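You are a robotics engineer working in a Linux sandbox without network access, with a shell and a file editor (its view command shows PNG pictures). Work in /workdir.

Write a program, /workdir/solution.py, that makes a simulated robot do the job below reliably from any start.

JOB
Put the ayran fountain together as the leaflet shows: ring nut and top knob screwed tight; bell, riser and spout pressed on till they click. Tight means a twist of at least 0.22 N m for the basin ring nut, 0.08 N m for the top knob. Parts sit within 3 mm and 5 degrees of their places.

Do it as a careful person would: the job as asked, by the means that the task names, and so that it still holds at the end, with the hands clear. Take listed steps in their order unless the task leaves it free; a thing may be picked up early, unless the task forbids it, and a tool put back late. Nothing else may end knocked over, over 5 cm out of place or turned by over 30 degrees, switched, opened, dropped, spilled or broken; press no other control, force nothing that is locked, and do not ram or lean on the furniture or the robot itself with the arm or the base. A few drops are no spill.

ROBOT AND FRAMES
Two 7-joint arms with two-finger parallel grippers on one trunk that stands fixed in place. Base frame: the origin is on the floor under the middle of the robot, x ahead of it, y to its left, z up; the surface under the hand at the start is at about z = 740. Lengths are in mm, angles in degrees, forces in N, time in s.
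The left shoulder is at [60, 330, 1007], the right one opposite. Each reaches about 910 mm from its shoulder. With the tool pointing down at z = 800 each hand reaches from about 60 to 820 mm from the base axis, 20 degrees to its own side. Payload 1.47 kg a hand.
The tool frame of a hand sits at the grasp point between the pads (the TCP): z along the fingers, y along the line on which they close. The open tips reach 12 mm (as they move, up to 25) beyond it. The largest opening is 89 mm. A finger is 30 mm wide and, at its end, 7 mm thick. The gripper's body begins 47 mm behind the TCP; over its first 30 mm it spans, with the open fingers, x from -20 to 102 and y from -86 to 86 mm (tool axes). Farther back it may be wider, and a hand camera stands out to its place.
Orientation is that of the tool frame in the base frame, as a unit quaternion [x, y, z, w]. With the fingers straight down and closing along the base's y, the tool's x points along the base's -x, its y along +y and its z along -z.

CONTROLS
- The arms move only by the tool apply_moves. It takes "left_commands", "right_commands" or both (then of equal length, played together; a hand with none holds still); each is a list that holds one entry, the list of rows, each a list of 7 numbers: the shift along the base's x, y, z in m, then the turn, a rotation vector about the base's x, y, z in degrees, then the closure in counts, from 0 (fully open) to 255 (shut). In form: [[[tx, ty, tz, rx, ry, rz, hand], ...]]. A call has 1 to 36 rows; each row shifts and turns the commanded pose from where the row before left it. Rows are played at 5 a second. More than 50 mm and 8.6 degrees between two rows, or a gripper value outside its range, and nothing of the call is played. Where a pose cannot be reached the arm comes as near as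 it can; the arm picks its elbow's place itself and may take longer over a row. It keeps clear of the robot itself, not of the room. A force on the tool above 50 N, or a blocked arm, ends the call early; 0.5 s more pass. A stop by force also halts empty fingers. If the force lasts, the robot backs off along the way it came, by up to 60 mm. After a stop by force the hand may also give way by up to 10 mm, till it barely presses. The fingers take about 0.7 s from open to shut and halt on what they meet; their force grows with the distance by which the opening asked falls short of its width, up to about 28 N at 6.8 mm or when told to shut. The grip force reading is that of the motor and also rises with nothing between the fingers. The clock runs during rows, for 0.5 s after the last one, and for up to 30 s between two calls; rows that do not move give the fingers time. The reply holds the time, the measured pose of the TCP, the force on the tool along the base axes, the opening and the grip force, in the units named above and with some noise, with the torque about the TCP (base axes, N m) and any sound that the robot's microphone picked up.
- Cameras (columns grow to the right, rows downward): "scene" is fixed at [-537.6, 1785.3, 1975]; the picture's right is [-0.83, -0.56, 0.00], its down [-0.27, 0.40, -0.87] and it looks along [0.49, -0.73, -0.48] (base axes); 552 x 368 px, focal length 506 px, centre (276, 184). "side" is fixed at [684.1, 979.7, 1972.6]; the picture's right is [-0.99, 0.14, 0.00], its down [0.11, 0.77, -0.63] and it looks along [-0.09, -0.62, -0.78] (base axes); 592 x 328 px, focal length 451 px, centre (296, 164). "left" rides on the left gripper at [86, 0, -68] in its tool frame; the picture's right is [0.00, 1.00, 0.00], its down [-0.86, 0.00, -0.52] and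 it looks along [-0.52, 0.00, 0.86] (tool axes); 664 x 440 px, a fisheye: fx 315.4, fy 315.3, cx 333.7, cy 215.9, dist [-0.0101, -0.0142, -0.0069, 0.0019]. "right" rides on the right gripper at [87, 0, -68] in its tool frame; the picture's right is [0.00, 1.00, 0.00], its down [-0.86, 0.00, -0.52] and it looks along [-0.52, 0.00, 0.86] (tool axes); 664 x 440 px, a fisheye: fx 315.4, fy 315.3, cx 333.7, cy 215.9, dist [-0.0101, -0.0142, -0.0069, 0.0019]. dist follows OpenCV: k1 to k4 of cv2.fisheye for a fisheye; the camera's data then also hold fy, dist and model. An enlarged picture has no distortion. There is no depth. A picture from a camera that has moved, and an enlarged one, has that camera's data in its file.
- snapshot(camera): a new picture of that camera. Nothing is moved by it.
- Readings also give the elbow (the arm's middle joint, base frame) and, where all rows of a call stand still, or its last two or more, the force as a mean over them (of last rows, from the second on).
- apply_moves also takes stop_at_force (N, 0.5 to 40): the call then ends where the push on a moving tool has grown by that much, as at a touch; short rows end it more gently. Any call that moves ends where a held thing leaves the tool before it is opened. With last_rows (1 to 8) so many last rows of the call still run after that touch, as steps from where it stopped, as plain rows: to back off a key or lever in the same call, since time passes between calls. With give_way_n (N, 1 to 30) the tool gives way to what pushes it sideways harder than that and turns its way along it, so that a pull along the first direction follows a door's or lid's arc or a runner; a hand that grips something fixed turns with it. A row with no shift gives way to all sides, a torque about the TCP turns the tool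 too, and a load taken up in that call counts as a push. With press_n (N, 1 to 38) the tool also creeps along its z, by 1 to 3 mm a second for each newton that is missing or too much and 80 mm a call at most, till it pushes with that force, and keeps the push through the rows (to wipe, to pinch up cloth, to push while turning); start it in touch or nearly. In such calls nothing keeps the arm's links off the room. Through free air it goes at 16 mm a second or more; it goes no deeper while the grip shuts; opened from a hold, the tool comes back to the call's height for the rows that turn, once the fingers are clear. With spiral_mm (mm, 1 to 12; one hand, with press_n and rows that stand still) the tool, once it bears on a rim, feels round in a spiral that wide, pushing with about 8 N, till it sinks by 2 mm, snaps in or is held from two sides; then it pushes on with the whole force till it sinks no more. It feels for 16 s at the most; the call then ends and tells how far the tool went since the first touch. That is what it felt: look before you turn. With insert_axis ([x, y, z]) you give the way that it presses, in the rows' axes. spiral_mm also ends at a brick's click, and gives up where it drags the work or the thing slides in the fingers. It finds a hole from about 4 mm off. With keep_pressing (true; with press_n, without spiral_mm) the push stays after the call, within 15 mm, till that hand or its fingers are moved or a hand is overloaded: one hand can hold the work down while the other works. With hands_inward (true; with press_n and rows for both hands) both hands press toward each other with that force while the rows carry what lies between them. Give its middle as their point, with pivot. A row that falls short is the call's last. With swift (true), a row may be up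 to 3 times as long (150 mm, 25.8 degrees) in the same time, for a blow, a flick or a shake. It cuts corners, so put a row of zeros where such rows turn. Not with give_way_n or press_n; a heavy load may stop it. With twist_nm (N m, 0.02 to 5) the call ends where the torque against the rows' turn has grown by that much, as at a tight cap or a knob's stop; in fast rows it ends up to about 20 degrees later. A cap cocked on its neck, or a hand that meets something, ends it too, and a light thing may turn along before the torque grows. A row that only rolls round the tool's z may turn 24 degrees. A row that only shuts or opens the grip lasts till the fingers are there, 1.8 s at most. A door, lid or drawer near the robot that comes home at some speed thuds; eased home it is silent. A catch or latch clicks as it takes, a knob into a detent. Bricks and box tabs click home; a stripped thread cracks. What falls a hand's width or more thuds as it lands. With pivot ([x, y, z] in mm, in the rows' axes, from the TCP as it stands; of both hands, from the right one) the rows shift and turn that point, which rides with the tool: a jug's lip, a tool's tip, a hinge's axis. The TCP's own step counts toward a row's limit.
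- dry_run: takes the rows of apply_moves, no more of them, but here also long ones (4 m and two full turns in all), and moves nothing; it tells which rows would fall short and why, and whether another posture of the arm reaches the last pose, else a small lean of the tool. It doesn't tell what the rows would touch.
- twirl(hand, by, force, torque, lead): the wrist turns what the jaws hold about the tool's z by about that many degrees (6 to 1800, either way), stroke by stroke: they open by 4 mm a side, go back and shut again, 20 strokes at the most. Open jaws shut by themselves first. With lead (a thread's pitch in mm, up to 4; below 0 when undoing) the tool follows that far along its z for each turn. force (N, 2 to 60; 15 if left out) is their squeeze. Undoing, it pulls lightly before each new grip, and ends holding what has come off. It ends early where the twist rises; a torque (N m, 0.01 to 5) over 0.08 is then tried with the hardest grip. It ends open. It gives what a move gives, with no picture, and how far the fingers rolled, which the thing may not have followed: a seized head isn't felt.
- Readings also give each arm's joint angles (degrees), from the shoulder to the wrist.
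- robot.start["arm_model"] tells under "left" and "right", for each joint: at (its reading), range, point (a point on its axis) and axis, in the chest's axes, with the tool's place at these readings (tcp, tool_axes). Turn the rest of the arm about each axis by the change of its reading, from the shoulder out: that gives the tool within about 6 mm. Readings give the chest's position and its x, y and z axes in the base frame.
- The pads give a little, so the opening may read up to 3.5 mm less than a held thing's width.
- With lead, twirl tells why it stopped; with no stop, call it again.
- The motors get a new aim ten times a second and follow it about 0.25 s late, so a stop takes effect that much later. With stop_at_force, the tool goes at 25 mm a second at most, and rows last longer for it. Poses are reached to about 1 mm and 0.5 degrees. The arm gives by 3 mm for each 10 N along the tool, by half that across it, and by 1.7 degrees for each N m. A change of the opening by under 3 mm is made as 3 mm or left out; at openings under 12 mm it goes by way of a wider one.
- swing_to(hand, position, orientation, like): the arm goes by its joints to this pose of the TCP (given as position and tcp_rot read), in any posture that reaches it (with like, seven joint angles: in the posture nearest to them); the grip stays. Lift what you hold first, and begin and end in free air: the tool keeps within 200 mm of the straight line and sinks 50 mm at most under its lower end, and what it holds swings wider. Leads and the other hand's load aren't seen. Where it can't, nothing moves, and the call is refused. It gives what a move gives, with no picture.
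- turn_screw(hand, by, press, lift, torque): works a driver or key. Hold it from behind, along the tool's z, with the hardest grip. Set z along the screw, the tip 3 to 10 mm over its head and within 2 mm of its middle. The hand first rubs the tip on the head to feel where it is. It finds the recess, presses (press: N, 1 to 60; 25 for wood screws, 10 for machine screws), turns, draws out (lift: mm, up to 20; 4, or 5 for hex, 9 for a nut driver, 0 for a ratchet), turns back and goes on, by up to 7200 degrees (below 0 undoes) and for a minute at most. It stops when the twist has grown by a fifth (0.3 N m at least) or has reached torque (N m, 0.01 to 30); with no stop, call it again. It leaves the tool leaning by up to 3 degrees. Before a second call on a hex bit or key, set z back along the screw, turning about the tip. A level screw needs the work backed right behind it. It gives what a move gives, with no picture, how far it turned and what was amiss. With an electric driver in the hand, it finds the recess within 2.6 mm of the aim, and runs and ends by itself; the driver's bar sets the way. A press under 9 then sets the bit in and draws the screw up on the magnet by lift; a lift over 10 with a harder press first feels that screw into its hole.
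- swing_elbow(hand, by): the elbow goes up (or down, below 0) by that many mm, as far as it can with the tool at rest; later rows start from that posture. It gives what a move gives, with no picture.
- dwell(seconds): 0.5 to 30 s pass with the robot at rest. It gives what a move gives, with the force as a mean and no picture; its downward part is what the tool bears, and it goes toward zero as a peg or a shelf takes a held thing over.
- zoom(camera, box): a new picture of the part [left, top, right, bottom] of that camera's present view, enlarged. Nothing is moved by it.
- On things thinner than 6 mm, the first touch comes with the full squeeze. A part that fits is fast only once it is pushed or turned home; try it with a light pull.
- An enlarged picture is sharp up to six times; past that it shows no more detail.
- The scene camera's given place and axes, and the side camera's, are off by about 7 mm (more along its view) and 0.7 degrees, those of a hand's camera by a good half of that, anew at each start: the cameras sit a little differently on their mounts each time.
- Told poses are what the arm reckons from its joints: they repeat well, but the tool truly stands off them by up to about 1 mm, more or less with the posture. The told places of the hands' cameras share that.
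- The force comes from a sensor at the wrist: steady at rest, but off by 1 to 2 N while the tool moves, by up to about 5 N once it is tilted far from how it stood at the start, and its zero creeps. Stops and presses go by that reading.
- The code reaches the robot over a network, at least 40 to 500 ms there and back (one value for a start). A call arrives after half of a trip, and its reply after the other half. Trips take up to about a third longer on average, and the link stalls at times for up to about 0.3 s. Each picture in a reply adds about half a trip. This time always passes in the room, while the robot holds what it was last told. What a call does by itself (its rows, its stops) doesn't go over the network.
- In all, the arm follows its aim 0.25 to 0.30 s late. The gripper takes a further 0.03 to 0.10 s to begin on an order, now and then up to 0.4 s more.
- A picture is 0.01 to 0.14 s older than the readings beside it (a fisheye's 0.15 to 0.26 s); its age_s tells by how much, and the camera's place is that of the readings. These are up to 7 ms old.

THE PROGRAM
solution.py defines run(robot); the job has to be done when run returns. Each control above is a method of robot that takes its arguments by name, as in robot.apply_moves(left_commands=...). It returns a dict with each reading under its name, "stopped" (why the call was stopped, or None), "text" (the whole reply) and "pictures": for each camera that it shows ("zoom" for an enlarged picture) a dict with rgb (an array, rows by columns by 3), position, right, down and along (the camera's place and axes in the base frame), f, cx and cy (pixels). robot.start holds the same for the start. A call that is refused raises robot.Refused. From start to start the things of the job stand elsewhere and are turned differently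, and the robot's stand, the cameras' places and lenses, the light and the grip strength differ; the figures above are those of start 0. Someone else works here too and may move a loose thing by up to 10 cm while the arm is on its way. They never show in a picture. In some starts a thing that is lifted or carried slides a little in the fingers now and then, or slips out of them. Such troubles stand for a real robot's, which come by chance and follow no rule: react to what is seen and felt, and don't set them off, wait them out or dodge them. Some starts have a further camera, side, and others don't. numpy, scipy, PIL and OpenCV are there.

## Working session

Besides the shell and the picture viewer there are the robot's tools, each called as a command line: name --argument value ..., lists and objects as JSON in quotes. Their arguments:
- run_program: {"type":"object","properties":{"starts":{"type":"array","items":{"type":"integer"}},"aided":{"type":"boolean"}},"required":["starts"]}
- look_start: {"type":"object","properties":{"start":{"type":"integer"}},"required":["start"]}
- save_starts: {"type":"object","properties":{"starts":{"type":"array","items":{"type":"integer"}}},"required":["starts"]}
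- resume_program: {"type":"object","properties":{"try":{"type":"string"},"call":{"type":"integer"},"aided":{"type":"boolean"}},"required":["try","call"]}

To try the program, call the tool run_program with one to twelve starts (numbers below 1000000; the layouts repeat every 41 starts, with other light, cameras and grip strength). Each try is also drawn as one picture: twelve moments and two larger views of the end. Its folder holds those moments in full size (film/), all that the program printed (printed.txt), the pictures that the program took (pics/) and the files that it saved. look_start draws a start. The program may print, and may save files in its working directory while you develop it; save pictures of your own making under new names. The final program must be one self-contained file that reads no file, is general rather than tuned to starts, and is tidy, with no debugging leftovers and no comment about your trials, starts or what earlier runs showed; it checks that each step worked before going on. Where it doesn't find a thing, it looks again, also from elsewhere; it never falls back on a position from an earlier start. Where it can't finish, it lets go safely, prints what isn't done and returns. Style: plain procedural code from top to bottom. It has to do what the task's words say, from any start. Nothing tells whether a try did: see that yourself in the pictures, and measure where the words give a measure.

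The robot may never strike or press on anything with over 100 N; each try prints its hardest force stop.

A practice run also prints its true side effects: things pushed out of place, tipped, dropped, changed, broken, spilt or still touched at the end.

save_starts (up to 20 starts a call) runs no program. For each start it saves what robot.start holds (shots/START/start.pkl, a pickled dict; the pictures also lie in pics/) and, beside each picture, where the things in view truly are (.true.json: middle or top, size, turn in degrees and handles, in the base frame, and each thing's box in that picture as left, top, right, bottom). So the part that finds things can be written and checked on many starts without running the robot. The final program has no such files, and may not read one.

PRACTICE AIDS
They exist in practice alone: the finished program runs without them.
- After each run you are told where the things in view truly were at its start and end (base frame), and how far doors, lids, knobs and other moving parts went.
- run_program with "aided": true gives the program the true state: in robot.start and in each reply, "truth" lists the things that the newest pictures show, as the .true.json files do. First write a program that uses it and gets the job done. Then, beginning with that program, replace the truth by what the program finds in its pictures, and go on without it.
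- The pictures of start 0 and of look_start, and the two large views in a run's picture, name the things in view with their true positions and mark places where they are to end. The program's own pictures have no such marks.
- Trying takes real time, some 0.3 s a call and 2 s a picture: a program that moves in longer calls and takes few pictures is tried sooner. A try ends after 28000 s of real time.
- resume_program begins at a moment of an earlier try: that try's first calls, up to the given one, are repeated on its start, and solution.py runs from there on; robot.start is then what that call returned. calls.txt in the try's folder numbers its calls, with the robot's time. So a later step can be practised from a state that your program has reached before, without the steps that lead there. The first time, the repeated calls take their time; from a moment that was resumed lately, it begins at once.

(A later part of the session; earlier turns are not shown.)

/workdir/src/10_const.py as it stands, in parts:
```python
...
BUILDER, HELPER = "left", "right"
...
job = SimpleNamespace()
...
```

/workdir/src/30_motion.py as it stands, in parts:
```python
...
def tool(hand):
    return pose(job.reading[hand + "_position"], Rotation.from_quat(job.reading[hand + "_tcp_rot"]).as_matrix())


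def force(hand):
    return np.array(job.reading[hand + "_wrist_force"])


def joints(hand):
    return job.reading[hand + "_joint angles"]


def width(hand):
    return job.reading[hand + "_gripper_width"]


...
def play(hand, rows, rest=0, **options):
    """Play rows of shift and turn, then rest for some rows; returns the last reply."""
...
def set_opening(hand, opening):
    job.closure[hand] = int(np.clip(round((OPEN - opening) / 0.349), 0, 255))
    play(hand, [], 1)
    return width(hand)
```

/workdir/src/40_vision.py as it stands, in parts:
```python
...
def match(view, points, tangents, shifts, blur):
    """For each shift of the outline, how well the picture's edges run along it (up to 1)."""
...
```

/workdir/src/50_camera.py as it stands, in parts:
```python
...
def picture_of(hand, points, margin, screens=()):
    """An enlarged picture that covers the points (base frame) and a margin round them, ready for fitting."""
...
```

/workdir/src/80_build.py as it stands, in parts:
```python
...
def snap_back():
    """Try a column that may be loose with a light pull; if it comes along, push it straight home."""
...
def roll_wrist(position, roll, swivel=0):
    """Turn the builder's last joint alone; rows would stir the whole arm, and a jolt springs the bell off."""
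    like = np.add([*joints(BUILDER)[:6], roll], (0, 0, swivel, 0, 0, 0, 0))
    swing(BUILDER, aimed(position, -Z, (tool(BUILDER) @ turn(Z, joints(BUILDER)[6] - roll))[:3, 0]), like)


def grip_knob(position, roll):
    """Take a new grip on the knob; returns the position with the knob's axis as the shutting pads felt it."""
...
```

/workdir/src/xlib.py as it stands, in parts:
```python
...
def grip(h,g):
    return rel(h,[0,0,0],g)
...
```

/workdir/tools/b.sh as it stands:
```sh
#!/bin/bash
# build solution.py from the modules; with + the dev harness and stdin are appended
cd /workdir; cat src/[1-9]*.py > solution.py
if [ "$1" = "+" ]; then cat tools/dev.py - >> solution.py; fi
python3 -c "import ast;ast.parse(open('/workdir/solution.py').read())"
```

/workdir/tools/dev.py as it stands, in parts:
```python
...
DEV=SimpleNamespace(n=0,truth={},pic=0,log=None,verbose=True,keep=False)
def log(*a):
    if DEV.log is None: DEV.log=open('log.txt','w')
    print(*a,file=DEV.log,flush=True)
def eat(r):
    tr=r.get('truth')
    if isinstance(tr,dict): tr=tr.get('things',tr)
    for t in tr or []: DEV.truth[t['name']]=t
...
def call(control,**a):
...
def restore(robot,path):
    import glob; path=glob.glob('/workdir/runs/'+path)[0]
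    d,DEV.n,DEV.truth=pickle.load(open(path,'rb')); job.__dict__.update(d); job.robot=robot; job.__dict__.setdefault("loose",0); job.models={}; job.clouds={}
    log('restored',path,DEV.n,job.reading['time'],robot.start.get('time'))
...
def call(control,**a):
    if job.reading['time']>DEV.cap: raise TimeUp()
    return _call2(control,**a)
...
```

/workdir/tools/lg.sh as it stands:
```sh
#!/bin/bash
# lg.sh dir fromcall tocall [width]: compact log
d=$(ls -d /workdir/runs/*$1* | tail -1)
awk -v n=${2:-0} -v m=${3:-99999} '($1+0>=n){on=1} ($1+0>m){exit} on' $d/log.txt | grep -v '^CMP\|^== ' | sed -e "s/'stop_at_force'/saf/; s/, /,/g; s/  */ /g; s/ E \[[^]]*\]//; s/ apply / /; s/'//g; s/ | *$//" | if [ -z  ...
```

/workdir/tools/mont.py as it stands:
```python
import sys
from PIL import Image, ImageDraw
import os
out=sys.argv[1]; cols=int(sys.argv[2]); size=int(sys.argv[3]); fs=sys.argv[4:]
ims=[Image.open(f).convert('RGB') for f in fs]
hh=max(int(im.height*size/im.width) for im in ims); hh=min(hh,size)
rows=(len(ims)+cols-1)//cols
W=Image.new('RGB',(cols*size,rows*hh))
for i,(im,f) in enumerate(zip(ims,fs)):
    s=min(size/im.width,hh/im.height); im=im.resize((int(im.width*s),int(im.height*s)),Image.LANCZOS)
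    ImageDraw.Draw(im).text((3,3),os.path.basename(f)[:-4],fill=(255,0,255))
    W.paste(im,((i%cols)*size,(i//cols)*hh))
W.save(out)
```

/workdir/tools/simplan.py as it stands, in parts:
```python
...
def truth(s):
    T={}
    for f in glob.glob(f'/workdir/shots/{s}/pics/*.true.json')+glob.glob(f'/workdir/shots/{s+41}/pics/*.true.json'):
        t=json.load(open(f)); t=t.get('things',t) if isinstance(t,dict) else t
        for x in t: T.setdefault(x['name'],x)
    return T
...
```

```bash
cd /workdir && ls runs/041_start78 | head -5; ls runs/041_start78 | wc -l; ls runs/041_start78/ | grep -v '^o_\|^v_\|^cp_'; tools/lg.sh 041_start78 385 435 200 | grep -v 'FIT scan \[\(leaf\|basin\|stand\)' | tail -42; cat runs/041_start78/*.txt | grep -i -A25 'side effect\|truly' | head -60
```

```text
calls.txt
cp_lay_out__131.pkl
cp_lay_out__191.pkl
cp_lay_out__33.pkl
cp_lay_out__427.pkl
438
calls.txt
film
film.png
log.txt
pics
printed.txt
solution.py
>> free_hands call 392
393 t926 l 1 [299.9,389.5,1079.9] F [0.2,-0.5,0.4] T [0.08,0.03,0.0] w 88.8 g 0.1
394 t929 r 11 [411.8,-176.9,1070.2] F [0.3,-0.4,-0.1] T [0.05,0.05,0.01] w 0.0 g 22.9
395 t931 swing r {to: [300.0,-390.0,1080.0]} [300.0,-390.2,1080.0] F [0.4,-0.3,0.0] T [0.04,0.06,0.0] w 0.0 g 22.6
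396 t933 r 1 [300.3,-390.0,1080.1] F [0.4,-0.4,-0.1] T [0.06,0.08,0.0] w 88.8 g 0.1
>> survey call 396
397 t936 swing r {to: [580.0,-330.0,1080.0]} [579.2,-330.3,1081.0] F [0.3,-0.4,-0.1] T [0.06,0.06,0.0] w 88.8 g 0.1
398 t942 r 23 [578.6,-143.5,1071.4] F [0.3,-0.5,0.0] T [0.07,0.04,0.03] w 88.8 g 0.1
402 FIT scan [spout] 0.29 at [398.5 -3. 754. ] moved [-0.6 40.1 0. ] [ -21.6 -0.7 -176.3]
403 FIT scan [knob] 0.65 at [607.8 -58.2 751.2] moved [-3.6 0.8 -0.1] [-0. -0. 0.9]
405 t952 r 12 [577.9,-393.2,1072.7] F [0.4,-0.4,-0.1] T [0.07,0.06,0.03] w 88.8 g 0.1
407 FIT scan [spout] 0.00 at [395.9 -37.4 740. ] moved [ -4.2 4. -14. ] [ 54.4 -89.2 -89.9]
408 t957 swing r {to: [300.0,-390.0,1080.0]} [299.9,-389.9,1079.6] F [0.5,-0.2,0.1] T [0.03,0.07,0.0] w 88.8 g 0.0
409 t959 swing l {to: [580.0,330.0,1080.0]} [579.7,331.0,1080.1] F [-0.1,-0.7,0.1] T [0.1,-0.01,0.0] w 88.8 g 0.1
410 t966 l 23 [569.4,143.0,1070.9] F [-0.1,-0.3,0.0] T [0.05,-0.01,0.02] w 88.8 g 0.0
412 FIT scan [spout] 0.28 at [400.8 -1.8 754. ] moved [-2.6 36.1 -0. ] [ -0. 0. -174.6]
413 t971 l 12 [569.8,394.6,1070.5] F [-0.4,-0.4,0.1] T [0.05,-0.05,0.04] w 88.8 g 0.0
415 FIT scan [spout] 0.00 at [397.3 -23. 740. ] moved [ -4.2 4. -14. ] [ 54.4 -89.2 -89.9]
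416 t975 l 10 [439.3,264.2,1070.8] F [-0.1,-0.4,-0.1] T [0.06,0.0,0.02] w 88.8 g 0.1
418 FIT scan [spout] 0.17 at [406.4 -1.5 740. ] moved [ 5.3 29.1 -14. ] [89.7 8.2 7. ]
419 t980 swing l {to: [580.0,330.0,1080.0]} [579.7,330.3,1079.1] F [-0.5,-0.6,0.5] T [0.09,-0.06,0.0] w 88.8 g 0.0
420 t986 l 25 [639.9,284.1,1071.1] F [-0.3,-0.3,0.1] T [0.05,-0.03,0.02] w 88.8 g 0.0
422 FIT scan [spout] 0.20 at [371.1 4.7 754. ] moved [-5.2 28.6 0. ] [ -8.2 -3.5 -135. ]
423 t990 swing l {to: [300.0,390.0,1080.0]} [299.7,389.8,1079.9] F [-0.2,-0.1,0.3] T [0.01,0.0,0.0] w 88.8 g 0.1
424 t993 swing r {to: [580.0,-330.0,1080.0]} [579.9,-330.1,1080.4] F [0.3,-0.1,-0.2] T [0.0,0.06,0.0] w 88.8 g 0.1
425 t1000 r 25 [448.2,-263.6,1072.5] F [0.2,-0.3,-0.1] T [0.06,0.04,0.02] w 88.8 g 0.0
427 FIT scan [spout] 0.55 at [399.7 -4.9 754. ] moved [-0.7 36. -0. ] [ -10.9 -0.3 -177.8]
>> lay_out call 427
SITE [548. 106. 740.] yaw -10
>> mount spout call 427
>> pick right spout False call 427
428 t1003 r 1 [448.1,-263.7,1072.5] F [0.3,-0.4,-0.2] T [0.06,0.06,0.03] w 47.7 g 0.1
429 t1006 swing r {to: [580.0,-330.0,1080.0]} [580.4,-330.0,1080.0] F [0.2,-0.2,-0.1] T [0.02,0.04,0.0] w 47.7 g 0.0
430 t1011 r 20 [398.5,0.6,827.7] F [0.4,-0.3,-0.2] T [0.04,0.07,0.0] w 47.7 g 0.2
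431 FIT look_closely [spout] 0.21 at [400. -3.1 753.9] moved [ 0.3 1.7 -0.1] [ 0.6 -7. 5.1]
!! pick Trouble the spout is not where it was
>> free_hands call 431
432 t1012 l 1 [300.1,389.8,1080.1] F [-0.1,-0.1,0.1] T [0.0,0.0,-0.01] w 88.8 g 0.1
433 t1016 r 12 [398.7,0.1,1069.9] F [0.4,-0.3,-0.3] T [0.04,0.06,0.0] w 47.7 g 0.1
434 t1018 swing r {to: [300.0,-390.0,1080.0]} [299.8,-390.6,1079.5] F [0.3,0.0,-0.1] T [0.0,0.05,0.0] w 47.7 g 0.1
435 t1019 r 1 [300.1,-390.4,1079.7] F [0.3,-0.1,-0.2] T [0.01,0.06,0.0] w 88.8 g 0.0
>> survey call 435
```

```bash
cd /workdir && python3 tools/mont.py /tmp/m.png 3 440 runs/041_start78/o_402_*.jpg runs/041_start78/o_427_*.jpg runs/041_start78/o_431_*.jpg $(ls runs/041_start84/o_51[0-2]_*.jpg | head -1) $(ls runs/041_start84/o_53[5-9]_*.jpg | head -1) $(ls runs/041_start85/o_21[0-5]_*.jpg | tail -1); tools/lg.sh 041_start84 483 512 200 | grep 'FIT\|thud\|!!'; tools/lg.sh 041_start85 176 215 200 | grep 'FIT scan .imp\|thud\|!!'; cat runs/041_start85/printed.txt | tail -30
```

```text
484 t1096 l 16 [461.6,24.2,904.3] F [-0.5,-0.3,-1.0] T [0.03,-0.05,0.03] w 0.0 g 22.1 | head pan,tilt: [2.9,49.9] / heard: thud / stopped in row 6 (left hand): the held thing left the tool
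!! set_on Trouble the knob slipped out of the fingers
492 FIT scan [leaflet] 0.83 at [851.8 101.2 740.1] moved [-2.4 -2.5 0.1] [0. 0. 0.6]
493 FIT scan [basin] 0.54 at [631.1 77.1 798.9] moved [-0. 0.1 -0.1] [ 0. -0. 0.]
494 FIT scan [knob] 0.46 at [460.3 25.3 751.3] moved [-31.8 7.1 -0. ] [ 0. -0. -172.9]
495 FIT scan [stand] 0.90 at [ 655.4 -123. 740.6] moved [-0.1 0.3 0.6] [ 0. -0. -46.6]
498 FIT scan [knob] 0.00 at [471. 8.2 740. ] moved [-17.9 -12.2 -11.3] [ 123.6 -7.8 -123.6]
503 FIT scan [basin] 0.58 at [631.2 73.1 799.5] moved [-0.2 -1. 0.5] [-0. -0. -0.]
504 FIT scan [knob] 0.45 at [461.5 20.4 751.3] moved [-30.1 0.2 -0. ] [ -0. -0. -163.9]
507 FIT scan [knob] 0.00 at [467.2 9. 740. ] moved [-17.9 -12.2 -11.3] [ 123.6 -7.8 -123.6]
512 FIT look_closely [knob] 0.33 at [461.2 20.5 751.6] moved [ 0.9 -4.8 0.3] [-0. 0. 15.6]
!! pick Trouble no room to take the knob
176 t491 l 12 [403.0,237.8,1070.4] F [-0.2,0.6,-0.8] T [-0.09,-0.04,0.01] w 0.0 g 22.5 | heard: thud / stopped in row 12 (left hand): the held thing left the tool
!! set_on Trouble the impeller slipped out of the fingers
186 FIT scan [impeller] 0.00 at [424.5 181.3 740. ] moved [ -4. -14. 0.] [ 0. 0. -43.2]
198 FIT scan [impeller] 0.16 at [433.6 186.2 740. ] moved [ 2. -1.3 0. ] [ -0. 0. -43.]
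201 FIT scan [impeller] 0.15 at [426.5 204.5 740. ] moved [9.6 1. 0. ] [ 0. -0. 28.8]
204 FIT scan [impeller] 0.23 at [430. 198.4 740. ] moved [ 0.1 1.7 -0. ] [ -0. -0. -36.1]
208 FIT scan [impeller] 0.16 at [427. 202.4 740. ] moved [-1. 0.1 -0. ] [-0. 0. 28.6]
!! mount Trouble the impeller is nowhere to be seen
Starting over: the ring nut slipped out of the fingers
Starting over: the impeller slipped out of the fingers
Starting over: the impeller is nowhere to be seen
Starting over: the impeller is nowhere to be seen
Starting over: the impeller is nowhere to be seen
Starting over: the impeller is nowhere to be seen
Starting over: the impeller is nowhere to be seen
Starting over: the impeller is nowhere to be seen
Starting over: the impeller is nowhere to be seen
Starting over: the impeller is nowhere to be seen
Not mounted: impeller, bell, riser, dish, spout, knobls: cannot access 'runs/041_start85/o_21[0-5]_*.jpg': No such file or directory
```

View /tmp/m.png

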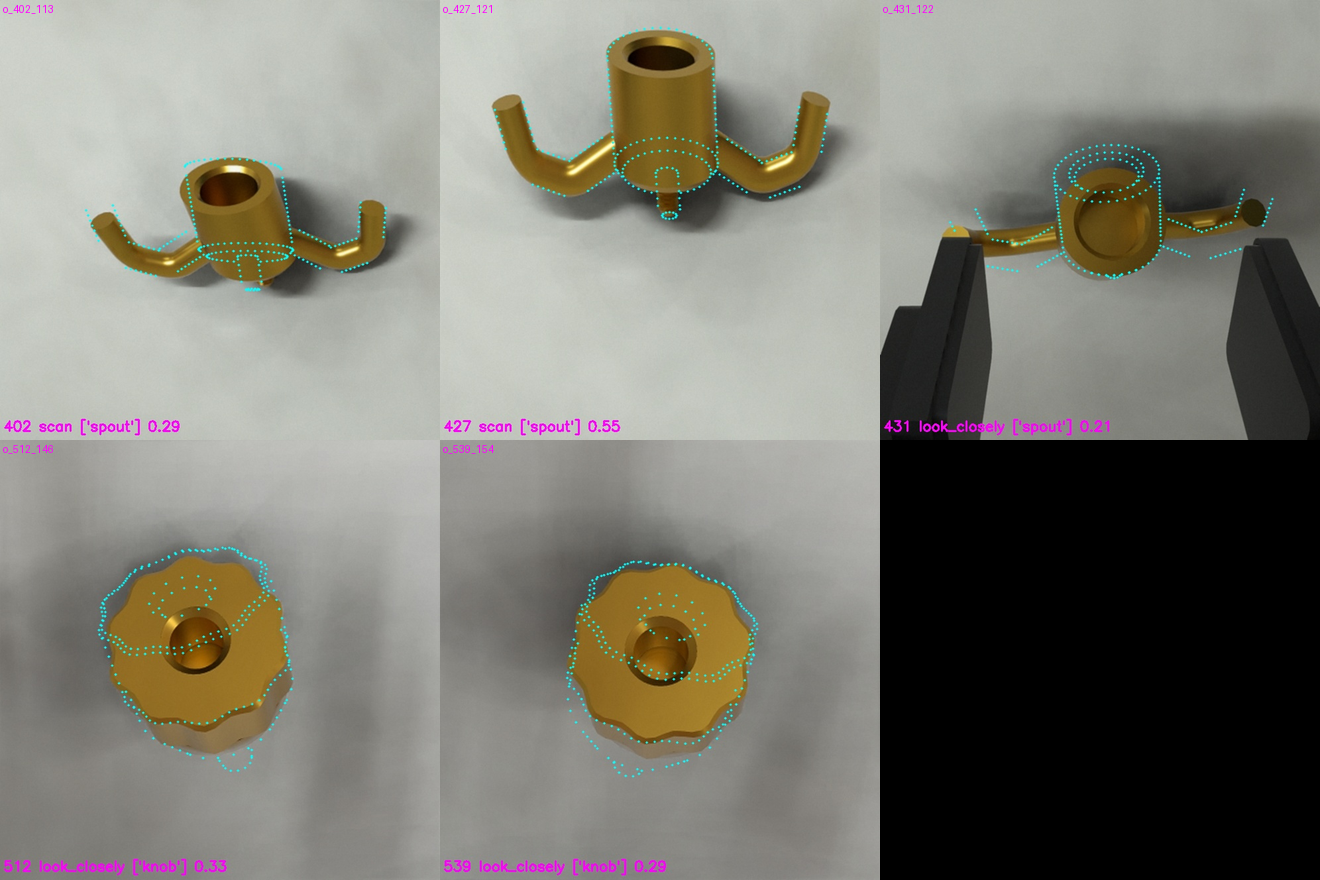

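```bash
cd /workdir && cat > /tmp/strokes.py <<'E'
import re,glob,sys,numpy as np
for d in sorted(glob.glob('runs/'+sys.argv[1]+'*')):
    try: L=open(d+'/log.txt').read().split('\n')
    except: continue
    prev=None; out=[]
    for l in L:
        m=re.match(r"(\d+) t(\d+) (\w+) l (.*?)\[([-\d., ]+)\] F \[([-\d., ]+)\] T \[([-\d., ]+)\] w ([\d.]+) g ([\d.]+) J \[([-\d., ]+)\]",l)
        if not m: continue
        J=np.array(eval('['+m[10]+']')); P=np.array(eval('['+m[5]+']')); F=np.array(eval('['+m[6]+']'))
        if m[3]=='swing' and prev is not None and prev[0][6]>140 and J[6]<-140 and float(m[9])>10:
            out.append('%s%+d(%.1f)'%('POP' if 'pop' in l else '',J[2]-prev[0][2],np.hypot(*(F-prev[2])[:2]))); last=(J,P)
        prev=(J,P,F)
    if out: print(d[5:],last[1][:2],'reach %.0f'%np.hypot(last[1][0]-60,last[1][1]-330),last[0],' '.join(out))
E
python3 /tmp/strokes.py 041; python3 /tmp/strokes.py 03[4-9]
```

```text
041_start115 [617.7  67.1] reach 617 [  16   30   13   75   -7   76 -149] POP+4(0.5) POP+2(0.2) POP+2(0.2) POP+3(0.5) +2(0.3) +3(0.2) +4(0.9) +2(0.4) +2(0.7) +4(0.3) +2(0.4) +4(0.5) +4(0.8) +2(0.6) +1(0.6) +2(0.9) +0(0.6) +2(0.9) +1(0.7) +2(0.9) +1(0.6) +3(0.9) +3(0.5) +4(0.7) +4(0.1) +1(0.4) +3(1.1) +3(1.4) +3(0.5) +4(1.3) +3(0.8) +3(0.5) +3(0.5) +3(1.0) +3(0.7) +3(0.5) +1(0.7) +1(0.7) +4(0.6) +3(1.0)
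041_start47 [640.4 102.7] reach 623 [  19   31    3   72   -2   77 -150] -1(0.2) +2(0.8) +3(0.4) +1(0.2) +3(0.1) +3(0.2) +3(0.6) +2(0.6)
041_start50 [614.1  35.9] reach 627 [  16   33   18   71  -10   78 -150] +2(0.2) +2(0.1) +2(0.6) +3(0.2) +4(0.6) +3(0.3) +2(0.6) +1(0.1)
041_start54 [578.5 -14.5] reach 623 [  31   31    4   72   -2   77 -150] +5(0.2) +3(0.2) +2(0.2) +1(0.4) -1(0.2) +1(0.2) -1(0.1) +0(0.2)
041_start57 [644.8  99. ] reach 629 [  22   32    0   70    0   78 -149] +1(0.5) +4(0.1) +2(0.1) +2(0.1) +2(0.4) +1(0.6) +0(0.2) +2(0.0)
041_start61 [674.7 200.9] reach 628 [   9   32    4   70   -2   78 -150] +1(0.4) +3(0.4) +4(0.6) +3(0.3) +2(0.4) +3(0.2) +3(0.1) +2(0.3)
041_start67 [464.1  20. ] reach 509 [  33    7    4  106    0   67 -150] +2(0.0) +2(0.4) +3(0.4) +3(0.6) +2(0.7) +3(0.4) +3(0.7) +3(0.4)
041_start70 [640.7  89.6] reach 628 [  19   32    5   70   -2   78 -149] +1(0.1) +1(0.2) +3(0.1) +3(0.4) +2(0.0) +3(0.4) +1(0.4) +3(0.1)
041_start81 [650.3 149. ] reach 617 [  16   30    2   74   -1   76 -150] POP+3(0.2) +2(0.3) +3(0.2) +3(0.3) +2(0.4) +2(0.7) +3(0.4) +1(0.4)
034_start0 [654.7 128.9] reach 628 [  26   32  -11   70    6   78 -149] +3(0.3) +4(0.9) +2(0.4) +3(0.7) +1(0.1) +1(0.5) +3(0.5) +3(0.4) -1(0.7) +2(0.8) +0(0.9) +2(0.3)
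035_start0 [654.5 128.6] reach 628 [  26   32  -10   70    6   78 -150] +5(0.8) +2(0.7) +2(0.4) -1(0.4) +5(0.5) +1(0.5) +4(0.1) +2(0.4)
036_start0 [654.4 128.6] reach 628 [  26   33  -11   70    6   78 -149] +3(0.6) +3(0.4)
037_start65 [410.9 235.2] reach 363 [  15  -21    0  135    0   66 -149] +0(0.3) POP-1(0.4) +0(0.4) -1(0.5) -2(0.3) -2(0.9) -1(0.6) -1(0.8) -1(1.0) -1(0.9) -1(0.5) -2(0.2) -1(0.4) -2(0.3) -2(0.2) -1(0.6) -1(1.5) -2(0.6) -1(0.5) -2(0.5) -1(0.6) -1(0.3) -2(0.4) -1(0.4) -2(0.4) +0(0.4) +0(0.3) -1(0.3) -1(0.1) -2(0.3) -1(0.8) -1(0.5) -2(0.4) -1(0.2) -3(0.3) -2(0.4) -3(0.1) -2(0.2) -2(0.3) -2(0.4) -2(0.4) -1(0.6) -2(0.1) -1(0.4) -2(0.4) -2(0.1) -1(0.2) -1(0.4) -1(1.1) -1(0.4) -2(0.3) -2(0.5) -1(0.7) -3(0.2) -2(0.7) -1(0.6) -2(0.4) -3(0.2) -1(0.8) -3(0.4)
038_start0 [654.4 128.7] reach 628 [  25   32  -10   70    5   78 -148] +6(0.7) +5(0.6) +6(0.4) +7(0.2) +7(0.6) +8(0.3) +7(0.3)
039_start0 [654.3 128.7] reach 627 [  25   33  -10   70    5   78 -150] +3(0.6) +2(0.3) +2(0.1) +0(0.4) +2(1.1) +1(0.4) +1(0.2) +2(0.4)
```

```bash
cd /workdir && cp -r src /tmp/src_bak5 && tools/b.sh + <<'E'
def sense(tag,p):
    r=call('dwell',seconds=1.0); F=force(BUILDER); T=np.array(r['left_ft_torque'])
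    M=T[:2]+0.14*np.array([F[1],-F[0]])
    print(tag,'err',(tool(BUILDER)[:3,3]-p).round(1),'tilt',np.degrees(tool(BUILDER)[:2,2]).round(2),'F',F,'FM',(np.array([-M[1],M[0]])/0.14).round(2),'Tz',T[2],'w',width(BUILDER),'loose',job.loose,flush=True)
def run(robot):
    restore(robot,'041_start115/cp_mount_knob_*.pkl'); job.reading=robot.start; DEV.n=353; DEV.cap=1e9
    job.closure[BUILDER]=255
    position=np.array([619.7,64.2,983.5])
    sense('held',position)
    set_opening(BUILDER,34)
    v=picture_of(BUILDER,[position-20*Z],25); cv2.imwrite('k0.png',v['rgb'][...,::-1])
    for roll in (-150,-60,30,120):
        roll_wrist(position,roll); sense('open %d'%roll,position)
        v=picture_of(BUILDER,[position-20*Z],25); cv2.imwrite('k%d.png'%roll,v['rgb'][...,::-1])
    grip_knob(position,150)
    sense('grip',position)
    for roll in range(120,-151,-30):
        roll_wrist(position-0.8*Z*(150-roll)/300, roll); sense(roll,position)
E
```

```text
(no output)
```

resume_program --try "041_start115" --call 353

```text
start 115: the program ran to its end; ended at 904 s after 42 calls; force stops 0; side effects: af finial is still touched; picture: runs/042_start115/film.png
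truly, at the start (base frame, mm): fountain base middle [619.0, 64.0, 788.0], turned 179.0 degrees; basin gasket middle [494.0, 293.0, 744.0], turned 142.0 degrees; copper basin middle [757.0, 305.0, 770.0], turned 99.0 degrees; pump impeller middle [776.0, 92.0, 749.0], turned 171.0 degrees; foam dish middle [688.0, -373.0, 756.0], turned -138.0 degrees; basin ring nut middle [475.0, -93.0, 748.0], turned -122.0 degrees; pump bell middle [481.0, -189.0, 770.0], turned -176.0 degrees; riser tube middle [581.0, -143.0, 753.0], turned -131.0 degrees; twin spout middle [781.0, -53.0, 754.0], turned 8.0 degrees; top knob middle [414.0, 2.0, 751.0], turned 117.0 degrees; tube stand middle [705.0, -175.0, 751.0], turned -90.0 degrees
truly, at the end (base frame, mm): fountain base middle [619.0, 64.0, 788.0], turned 179.0 degrees; basin gasket middle [619.0, 65.0, 794.0], turned 108.0 degrees; copper basin middle [620.0, 65.0, 829.0], turned 85.0 degrees; pump impeller middle [619.0, 64.0, 831.0], turned 84.0 degrees; foam dish middle [620.0, 63.0, 899.0], turned -74.0 degrees; basin ring nut middle [619.0, 64.0, 810.0], turned -121.0 degrees; pump bell middle [620.0, 64.0, 833.0], turned -160.0 degrees; riser tube middle [619.0, 64.0, 893.0], turned -107.0 degrees; twin spout middle [619.0, 64.0, 943.0], turned 152.0 degrees; top knob middle [619.0, 64.0, 971.0], turned -49.0 degrees; tube stand middle [705.0, -175.0, 751.0], turned -90.0 degrees; leaflet middle [977.0, -111.0, 873.0], turned -92.0 degrees
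held err [ 0.2 -0.2  1.8] tilt [-0.26  0.32] F [-0.8  1.5 -0.9] FM [-0.73  0.93] Tz 0.0 w 22.0 loose 0
open -150 err [-0.2  0.2 -0.1] tilt [-0.    0.11] F [0.  1.2 0.9] FM [0.07 0.06] Tz -0.01 w 34.4 loose 0
open -60 err [ 0.7 -0.3 -0.4] tilt [-0.08 -0.08] F [0.5 0.1 0.8] FM [0.14 0.1 ] Tz -0.01 w 34.4 loose 0
open 30 err [ 0.4 -0.6 -0.4] tilt [-0.11 -0.12] F [-0.1  1.   1.1] FM [0.04 0.  ] Tz 0.0 w 34.4 loose 0
open 120 err [ 0.4 -0.3 -0.4] tilt [ 0.08 -0.08] F [0.2 0.4 0.4] FM [0.06 0.11] Tz 0.0 w 34.4 loose 0
grip err [-0.1 -0.3  0.3] tilt [ 0.14 -0.21] F [0.3 0.7 1.3] FM [ 0.01 -0.01] Tz -0.02 w 22.8 loose 0
120 err [-0.3 -0.3  0.1] tilt [ 0.   -0.16] F [0.  0.5 0.7] FM [-0.07  0.07] Tz 0.0 w 22.8 loose 0
90 err [-0.3 -0.2  0. ] tilt [-0.2  -0.12] F [-2.7  0.9  1.1] FM [-2.7   0.19] Tz 0.0 w 22.8 loose 0
60 err [ 0.5 -0.3  0.2] tilt [-0.25  0.05] F [-0.5  1.3  0.8] FM [-0.64  1.09] Tz 0.0 w 22.8 loose 1
30 err [ 0.2  0.4 -0.4] tilt [-0.23  0.11] F [-0.1  1.2  0.6] FM [-0.1   0.49] Tz -0.01 w 22.8 loose 1
0 err [ 0.2  0.2 -0.5] tilt [-0.08  0.14] F [0.2 1.3 0.6] FM [0.49 0.44] Tz -0.02 w 22.4 loose 1
-30 err [ 0.1  0.2 -0.5] tilt [0.11 0.2 ] F [0.3 1.3 0.8] FM [0.51 0.59] Tz -0.01 w 22.4 loose 1
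-60 err [ 0.   0.  -0.6] tilt [0.16 0.  ] F [0.9 1.  1.1] FM [1.54 0.64] Tz -0.01 w 22.4 loose 1
-90 err [ 0.2 -0.1 -0.7] tilt [0.26 0.02] F [0.7 0.7 0.9] FM [0.63 0.34] Tz -0.01 w 22.4 loose 1
-120 err [-0.1 -0.3 -0.7] tilt [ 0.14 -0.08] F [0.4 0.7 0.9] FM [0.69 0.06] Tz -0.01 w 22.4 loose 1
-150 err [ 0.3 -0.3 -0.9] tilt [ 0.   -0.11] F [0.4 0.3 0.8] FM [ 0.54 -0.13] Tz -0.01 w 22.4 loose 1
```

```bash
cd /workdir && python3 tools/mont.py /tmp/m.png 3 440 runs/042_start115/k*.png && tools/b.sh + <<'E'
def sense(tag,p):
    r=call('dwell',seconds=0.6); F=force(BUILDER); T=np.array(r['left_ft_torque'])
    M=T[:2]+0.14*np.array([F[1],-F[0]])
    FM=np.array([-M[1],M[0]])/0.14
    print(tag,'err',(tool(BUILDER)[:3,3]-p).round(1),'F',F,'FM',FM.round(2),'w',width(BUILDER),'loose',job.loose,flush=True)
    return FM
def run(robot):
    restore(robot,'041_start115/cp_mount_knob_*.pkl'); job.reading=robot.start; DEV.n=353; DEV.cap=1e9
    job.closure[BUILDER]=255
    position=np.array([619.7,64.2,983.5])
    grip_knob(position,150)
    sense('grip',position)
    for d in ((1,0),(-1,0),(0,1),(0,-1)):
        for k in range(6):
            play(BUILDER,[[0.0004*d[0],0.0004*d[1],0,0,0,0]],2)
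            if np.linalg.norm(sense(d,position))>1.0: break
        roll_wrist(position,150); sense('back',position)
    for roll in range(135,59,-15):
        roll_wrist(position, roll); sense(roll,position)
E
```

```text
(no output)
```

View /tmp/m.png

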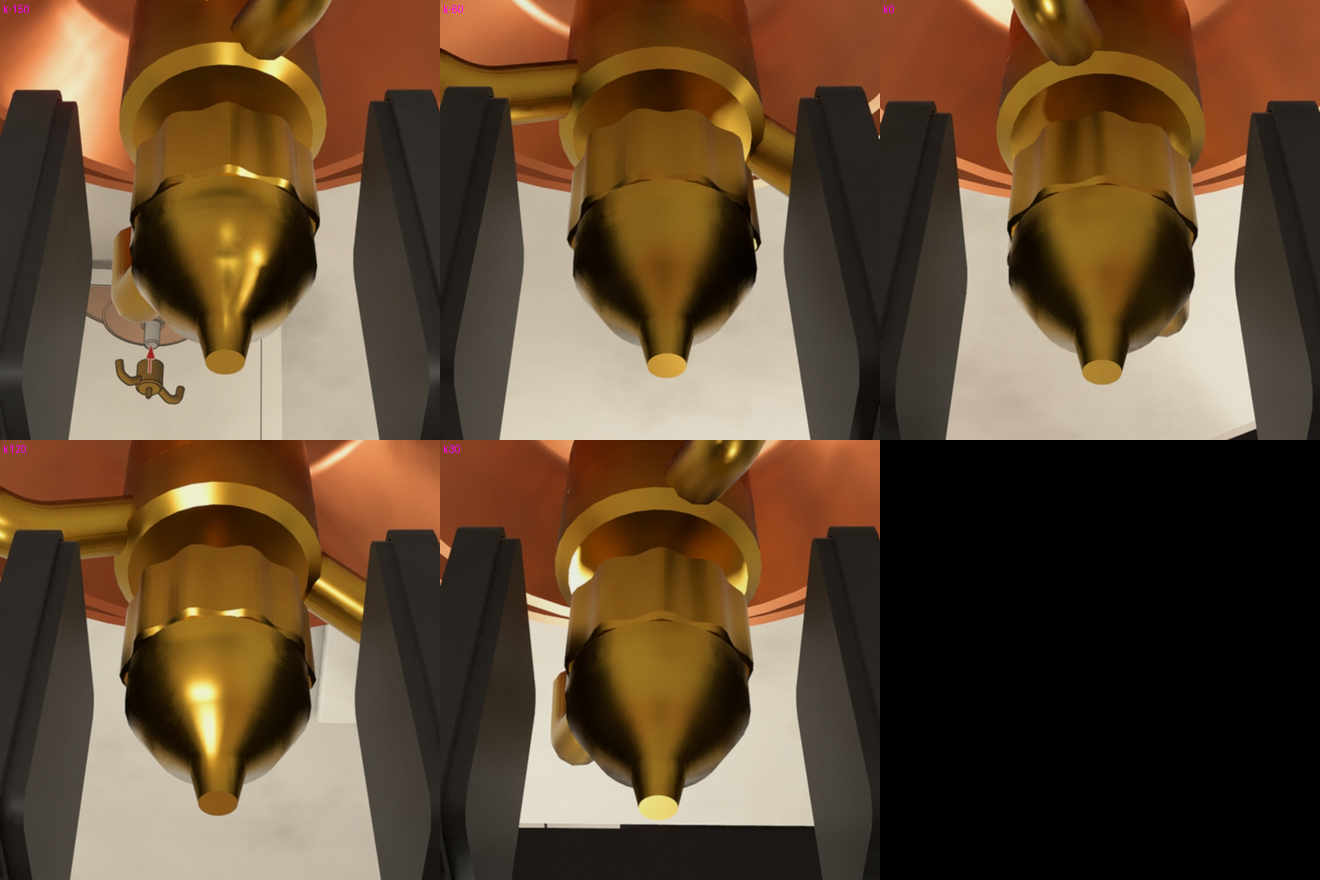

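resume_program --try "041_start115" --call 353

```text
start 115: the program ran to its end; ended at 902 s after 47 calls; force stops 0; side effects: af finial is still touched; picture: runs/043_start115/film.png
truly, at the start (base frame, mm): fountain base middle [619.0, 64.0, 788.0], turned 179.0 degrees; basin gasket middle [494.0, 293.0, 744.0], turned 142.0 degrees; copper basin middle [757.0, 305.0, 770.0], turned 99.0 degrees; pump impeller middle [776.0, 92.0, 749.0], turned 171.0 degrees; foam dish middle [688.0, -373.0, 756.0], turned -138.0 degrees; basin ring nut middle [475.0, -93.0, 748.0], turned -122.0 degrees; pump bell middle [481.0, -189.0, 770.0], turned -176.0 degrees; riser tube middle [581.0, -143.0, 753.0], turned -131.0 degrees; twin spout middle [781.0, -53.0, 754.0], turned 8.0 degrees; top knob middle [414.0, 2.0, 751.0], turned 117.0 degrees; tube stand middle [705.0, -175.0, 751.0], turned -90.0 degrees
truly, at the end (base frame, mm): fountain base middle [619.0, 64.0, 788.0], turned 179.0 degrees; copper basin middle [620.0, 65.0, 829.0], turned 85.0 degrees; foam dish middle [620.0, 65.0, 899.0], turned -66.0 degrees; pump bell middle [620.0, 65.0, 833.0], turned -152.0 degrees; riser tube middle [620.0, 65.0, 893.0], turned -99.0 degrees; twin spout middle [620.0, 65.0, 943.0], turned 160.0 degrees; top knob middle [620.0, 65.0, 971.0], turned 163.0 degrees; tube stand middle [705.0, -175.0, 751.0], turned -90.0 degrees; leaflet middle [977.0, -111.0, 873.0], turned -92.0 degrees
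grip err [-0.1 -0.2  0.4] F [0.2 0.1 0.6] FM [-0.01  0.1 ] w 22.8 loose 0
(1, 0) err [-0.1 -0.3  0.4] F [0.3 0.  0.6] FM [-0.06  0.  ] w 22.8 loose 0
(1, 0) err [ 0.3 -0.1  0.4] F [-1.8 -0.6  0.5] FM [-2.59 -1.17] w 22.8 loose 0
back err [ 0.  -0.2  0.4] F [-0.7  0.2  0.9] FM [-0.49 -0.44] w 22.8 loose 0
(-1, 0) err [ 0.  -0.2  0.4] F [-0.6  0.2  0.6] FM [-0.39 -0.23] w 22.8 loose 0
(-1, 0) err [-0.4 -0.4  0.2] F [1.7 1.3 0.6] FM [2.27 1.37] w 22.8 loose 0
back err [-0.2 -0.4  0.2] F [0.9 0.8 0.6] FM [1.19 0.8 ] w 22.8 loose 0
(0, 1) err [ 0.2 -0.1  0.3] F [-0.4  0.   0.7] FM [-0.61 -0.36] w 22.8 loose 0
(0, 1) err [ 0.2 -0.1  0.3] F [-0.4  0.4  0.6] FM [-0.54 -0.1 ] w 22.8 loose 0
(0, 1) err [-0.1  0.2  0.3] F [ 1.  -1.7  0.4] FM [ 1.86 -2.34] w 22.4 loose 0
back err [0.  0.1 0.3] F [ 0.6 -0.3  0.5] FM [ 1.03 -0.3 ] w 22.4 loose 0
(0, -1) err [ 0.2 -0.3  0.3] F [-0.4  0.9  0.5] FM [-0.04  0.83] w 22.4 loose 0
(0, -1) err [ 0.2 -0.3  0.4] F [-0.6  0.8  0.3] FM [0.04 0.8 ] w 22.4 loose 0
(0, -1) err [ 0.  -0.6  0.3] F [0.1 3.  0.5] FM [0.46 3.36] w 22.4 loose 0
back err [ 0.  -0.4  0.4] F [0.2 1.5 0.4] FM [0.63 1.5 ] w 22.4 loose 0
135 err [-0.2 -0.4  0.3] F [-0.6  0.9  0.8] FM [-0.53  0.11] w 22.4 loose 0
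120 err [-0.4 -0.4  0.3] F [-0.2  1.   0.7] FM [-0.27  0.14] w 22.4 loose 0
105 err [-0.4 -0.3  0.2] F [-0.6  0.6  1.1] FM [-0.6  0.1] w 22.4 loose 0
90 err [-0.1  0.1 -0.3] F [-0.8  1.4  0.8] FM [-1.01  0.83] w 22.4 loose 0
75 err [-0.6  0.1  0.1] F [0.  1.  0.8] FM [-0.43  0.57] w 22.4 loose 0
60 err [-0.4  0.3 -0.2] F [-1.1  2.7  1.2] FM [-1.74  2.13] w 22.4 loose 0
```

```bash
cd /workdir
cat > /tmp/exp_head.py <<'E'
def FMof():
    F=force(BUILDER); T=np.array(job.reading['left_ft_torque']); M=T[:2]+0.14*np.array([F[1],-F[0]]); return np.array([-M[1],M[0]])/0.14
def sense(tag,p):
    r=call('dwell',seconds=0.6)
    print(tag,'err',(tool(BUILDER)[:3,3]-p).round(1),'FM',FMof().round(1),'Fz',force(BUILDER)[2],'w',width(BUILDER),'g',r['left_finger_force'],'loose',job.loose,flush=True)
def tr():
    eat(job.robot.snapshot(camera='left')); DEV.n+=1
    return [(DEV.truth[n]['centre'][2],DEV.truth[n]['yaw']) for n in ('top knob','twin spout')]
E
(cat /tmp/exp_head.py; cat <<'E'
def run(robot):
    restore(robot,'041_start115/cp_mount_knob_*.pkl'); job.reading=robot.start; DEV.n=353; DEV.cap=1e9
    job.closure[BUILDER]=255
    position=np.array([619.7,64.5,983.5])
    for opening in (22.84,22.49,22.14,21.79,21.44):
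        set_opening(BUILDER,31); roll_wrist(position,150)
        set_opening(BUILDER,opening); sense('close %.2f'%opening,position); print(tr())
        roll_wrist(position,-150); sense('stroke',position); print(tr())
E
) | tools/b.sh +
```

```text
(no output)
```

resume_program --try "041_start115" --call 353 --aided true

```text
start 115: the program ran to its end; ended at 933 s after 40 calls; force stops 0; side effects: af finial is still touched; picture: runs/044_start115/film.png
truly, at the start (base frame, mm): fountain base middle [619.0, 64.0, 788.0], turned 179.0 degrees; basin gasket middle [494.0, 293.0, 744.0], turned 142.0 degrees; copper basin middle [757.0, 305.0, 770.0], turned 99.0 degrees; pump impeller middle [776.0, 92.0, 749.0], turned 171.0 degrees; foam dish middle [688.0, -373.0, 756.0], turned -138.0 degrees; basin ring nut middle [475.0, -93.0, 748.0], turned -122.0 degrees; pump bell middle [481.0, -189.0, 770.0], turned -176.0 degrees; riser tube middle [581.0, -143.0, 753.0], turned -131.0 degrees; twin spout middle [781.0, -53.0, 754.0], turned 8.0 degrees; top knob middle [414.0, 2.0, 751.0], turned 117.0 degrees; tube stand middle [705.0, -175.0, 751.0], turned -90.0 degrees
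truly, at the end (base frame, mm): fountain base middle [619.0, 64.0, 788.0], turned 179.0 degrees; copper basin middle [620.0, 65.0, 829.0], turned 85.0 degrees; foam dish middle [619.0, 64.0, 899.0], turned -128.0 degrees; pump bell middle [619.0, 64.0, 832.0], turned 147.0 degrees; riser tube middle [619.0, 64.0, 893.0], turned -160.0 degrees; twin spout middle [619.0, 64.0, 943.0], turned 99.0 degrees; top knob middle [619.0, 64.0, 969.0], turned -26.0 degrees; tube stand middle [705.0, -175.0, 751.0], turned -90.0 degrees; leaflet middle [977.0, -111.0, 873.0], turned -92.0 degrees
close 22.84 err [ 0.  -0.8  0.4] FM [0. 0.] Fz 0.7 w 22.8 g 0.3 loose 0
[(972.0, -109.0), (944.0, 161.0)]
stroke err [-0.1 -0.2  0.4] FM [-0.   0.3] Fz 0.5 w 22.8 g 0.9 loose 0
[(971.0, 148.0), (944.0, 161.0)]
close 22.49 err [-0.2  0.  -0.3] FM [0.1 0. ] Fz 0.5 w 22.8 g 0.7 loose 0
[(971.0, 148.0), (944.0, 161.0)]
stroke err [ 0.1 -0.1  0. ] FM [0.1 0.1] Fz 0.7 w 22.8 g 0.1 loose 0
[(971.0, 139.0), (944.0, 161.0)]
close 22.14 err [-0.1  0.3 -0.5] FM [-1.2 -0.6] Fz 0.5 w 22.4 g 1.0 loose 0
[(971.0, 139.0), (944.0, 161.0)]
stroke err [-0.1  0.1 -0.5] FM [-0.1  0.1] Fz 0.6 w 22.8 g 2.8 loose 0
[(971.0, -154.0), (944.0, 161.0)]
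close 21.79 err [-0.1 -0.1  0.4] FM [-1.3 -0.8] Fz 0.9 w 22.8 g 3.4 loose 0
[(971.0, -154.0), (944.0, 161.0)]
stroke err [-0.4  0.3 -0.2] FM [ 0.1 -0.2] Fz 0.9 w 22.8 g 2.7 loose 0
[(970.0, -87.0), (944.0, 161.0)]
close 21.44 err [-0.2 -0.3  0.2] FM [-0.3 -0.3] Fz 1.0 w 22.8 g 18.4 loose 0
[(970.0, -87.0), (944.0, 161.0)]
stroke err [ 0.3 -0.3 -0.4] FM [ 0.2 -0.1] Fz 1.2 w 22.8 g 18.7 loose 1
[(969.0, -26.0), (943.0, 99.0)]
```

```bash
cd /workdir && (cat /tmp/exp_head.py; cat <<'E'
def run(robot):
    restore(robot,'041_start115/cp_mount_knob_*.pkl'); job.reading=robot.start; DEV.n=353; DEV.cap=1e9
    job.closure[BUILDER]=255
    c=np.array([619.65,64.5,983.5])
    plan=[((0,-.5),1),((0,-.5),1),((.7,0),1),((0,.7),-1),((-.7,0),1),((0,-.8),-1),((1.1,0),1),((0,-1.2),-1),((-1.1,0),1),((0,1.1),-1),((1.1,1.1),1),((-1.1,-1.1),-1),((-1.1,1.1),1)]
    for off,d in plan:
        position=c+(*off,0)
        set_opening(BUILDER,31); roll_wrist(position,150*d)
        set_opening(BUILDER,22.14); sense('close %s'%(off,),c)
        roll_wrist(position,-150*d); sense('   stroke',c); print('   ',tr())
        if job.loose:
            set_opening(BUILDER,31); roll_wrist(c,joints(BUILDER)[6]); set_opening(BUILDER,0); snap_back(); print('snap_back',job.loose)
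E
) | tools/b.sh +
```

```text
(no output)
```

resume_program --try "041_start115" --call 353 --aided true

```text
start 115: the program ran to its end; ended at 1320 s after 295 calls; force stops 0; side effects: af finial is still touched; picture: runs/045_start115/film.png
truly, at the start (base frame, mm): fountain base middle [619.0, 64.0, 788.0], turned 179.0 degrees; basin gasket middle [494.0, 293.0, 744.0], turned 142.0 degrees; copper basin middle [757.0, 305.0, 770.0], turned 99.0 degrees; pump impeller middle [776.0, 92.0, 749.0], turned 171.0 degrees; foam dish middle [688.0, -373.0, 756.0], turned -138.0 degrees; basin ring nut middle [475.0, -93.0, 748.0], turned -122.0 degrees; pump bell middle [481.0, -189.0, 770.0], turned -176.0 degrees; riser tube middle [581.0, -143.0, 753.0], turned -131.0 degrees; twin spout middle [781.0, -53.0, 754.0], turned 8.0 degrees; top knob middle [414.0, 2.0, 751.0], turned 117.0 degrees; tube stand middle [705.0, -175.0, 751.0], turned -90.0 degrees
truly, at the end (base frame, mm): fountain base middle [619.0, 64.0, 788.0], turned 179.0 degrees; copper basin middle [620.0, 65.0, 829.0], turned 85.0 degrees; foam dish middle [619.0, 64.0, 901.0], turned -98.0 degrees; pump bell middle [619.0, 64.0, 834.0], turned 177.0 degrees; twin spout middle [619.0, 64.0, 945.0], turned 129.0 degrees; top knob middle [619.0, 64.0, 972.0], turned -93.0 degrees; tube stand middle [705.0, -175.0, 751.0], turned -90.0 degrees; leaflet middle [977.0, -111.0, 873.0], turned -92.0 degrees
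w 22.8 g 0.1 loose 0
   stroke err [ 0.1 -0.3 -0.1] FM [0.1 1.2] Fz 1.1 w 22.8 g 0.1 loose 0
    [(971.0, 164.0), (943.0, 158.0)]
close (0, -0.5) err [ 0.2 -0.6  0.4] FM [2.1 1.5] Fz 0.5 w 23.2 g 1.1 loose 0
   stroke err [ 0.6 -0.5  0.4] FM [0.2 1.6] Fz 0.9 w 22.8 g 0.3 loose 0
    [(971.0, 111.0), (943.0, 158.0)]
close (0.7, 0) err [ 1.  -0.4 -0.2] FM [0.6 0.2] Fz 0.7 w 22.8 g 1.5 loose 0
   stroke err [ 0.5  0.  -0.1] FM [-0.   0.2] Fz 1.2 w 22.4 g 1.1 loose 0
    [(970.0, -160.0), (943.0, 158.0)]
close (0, 0.7) err [-0.2  0.6 -0.5] FM [-0.2 -1.7] Fz 0.4 w 22.8 g 0.8 loose 0
   stroke err [ 0.1  0.8 -0.3] FM [0.5 0.3] Fz 1.1 w 22.4 g 0.8 loose 0
    [(971.0, -19.0), (943.0, 158.0)]
close (-0.7, 0) err [ 0.2  0.1 -0.2] FM [3.  0.9] Fz 0.5 w 23.2 g 1.6 loose 0
   stroke err [-0.6  0.2  0. ] FM [ 0.4 -0.7] Fz 1.0 w 22.8 g 0.3 loose 1
    [(971.0, -111.0), (943.0, 152.0)]
snap_back 0
close (0, -0.8) err [-0.1 -0.8  0.1] FM [0.7 1.4] Fz 0.8 w 22.8 g 0.4 loose 0
   stroke err [-0.1 -1.1 -0.2] FM [-0.6 -0.1] Fz 1.0 w 22.8 g 1.2 loose 1
    [(971.0, -1.0), (943.0, 156.0)]
snap_back 1
close (1.1, 0) err [1.1 0.2 0. ] FM [-0.5 -0.3] Fz 0.4 w 22.8 g 0.6 loose 1
   stroke err [1.5 0.3 0.3] FM [0.2 0.2] Fz 0.4 w 22.8 g 0.0 loose 1
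    [(971.0, -51.0), (943.0, 153.0)]
snap_back 1
close (0, -1.2) err [ 0.1 -1.5  0.3] FM [0.4 0.7] Fz 0.3 w 22.4 g 0.5 loose 1
   stroke err [-0.5 -1.1  0.2] FM [-0.4  0. ] Fz 0.1 w 22.8 g 1.5 loose 1
    [(971.0, -177.0), (943.0, 162.0)]
snap_back 0
close (-1.1, 0) err [-0.9 -0.1  0. ] FM [0.4 0.5] Fz 0.2 w 22.8 g 2.4 loose 1
   stroke err [-0.8 -0.1 -0.2] FM [0.1 0.1] Fz 0.5 w 22.8 g 2.3 loose 1
    [(971.0, -93.0), (943.0, 132.0)]
snap_back 0
close (0, 1.1) err [ 0.1  0.9 -0.1] FM [ 0.1 -0.9] Fz 0.2 w 22.8 g 2.2 loose 1
   stroke err [0.4 0.7 0.2] FM [-0.3 -0. ] Fz 0.4 w 22.8 g 2.5 loose 1
    [(971.0, -176.0), (943.0, 137.0)]
snap_back 0
close (1.1, 1.1) err [1.4 0.6 0.7] FM [-0.5 -0.5] Fz 0.9 w 22.8 g 2.4 loose 1
   stroke err [ 1.1  0.7 -0.4] FM [-0.6  0. ] Fz 0.5 w 22.8 g 2.0 loose 1
    [(971.0, -92.0), (944.0, 131.0)]
snap_back 1
close (-1.1, -1.1) err [-1.  -1.2 -0.1] FM [0.1 0.6] Fz 0.2 w 22.8 g 0.9 loose 1
   stroke err [-0.9 -1.   0.2] FM [ 0.7 -0. ] Fz 0.6 w 22.8 g 0.2 loose 1
    [(971.0, 20.0), (943.0, 134.0)]
snap_back 0
close (-1.1, 1.1) err [-1.   1.   0.4] FM [ 0.2 -0. ] Fz 0.5 w 22.4 g 0.1 loose 0
   stroke err [-0.9  0.6  0.2] FM [ 0.5 -0.5] Fz 0.4 w 22.8 g 1.4 loose 1
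    [(971.0, -93.0), (943.0, 129.0)]
snap_back 0
```

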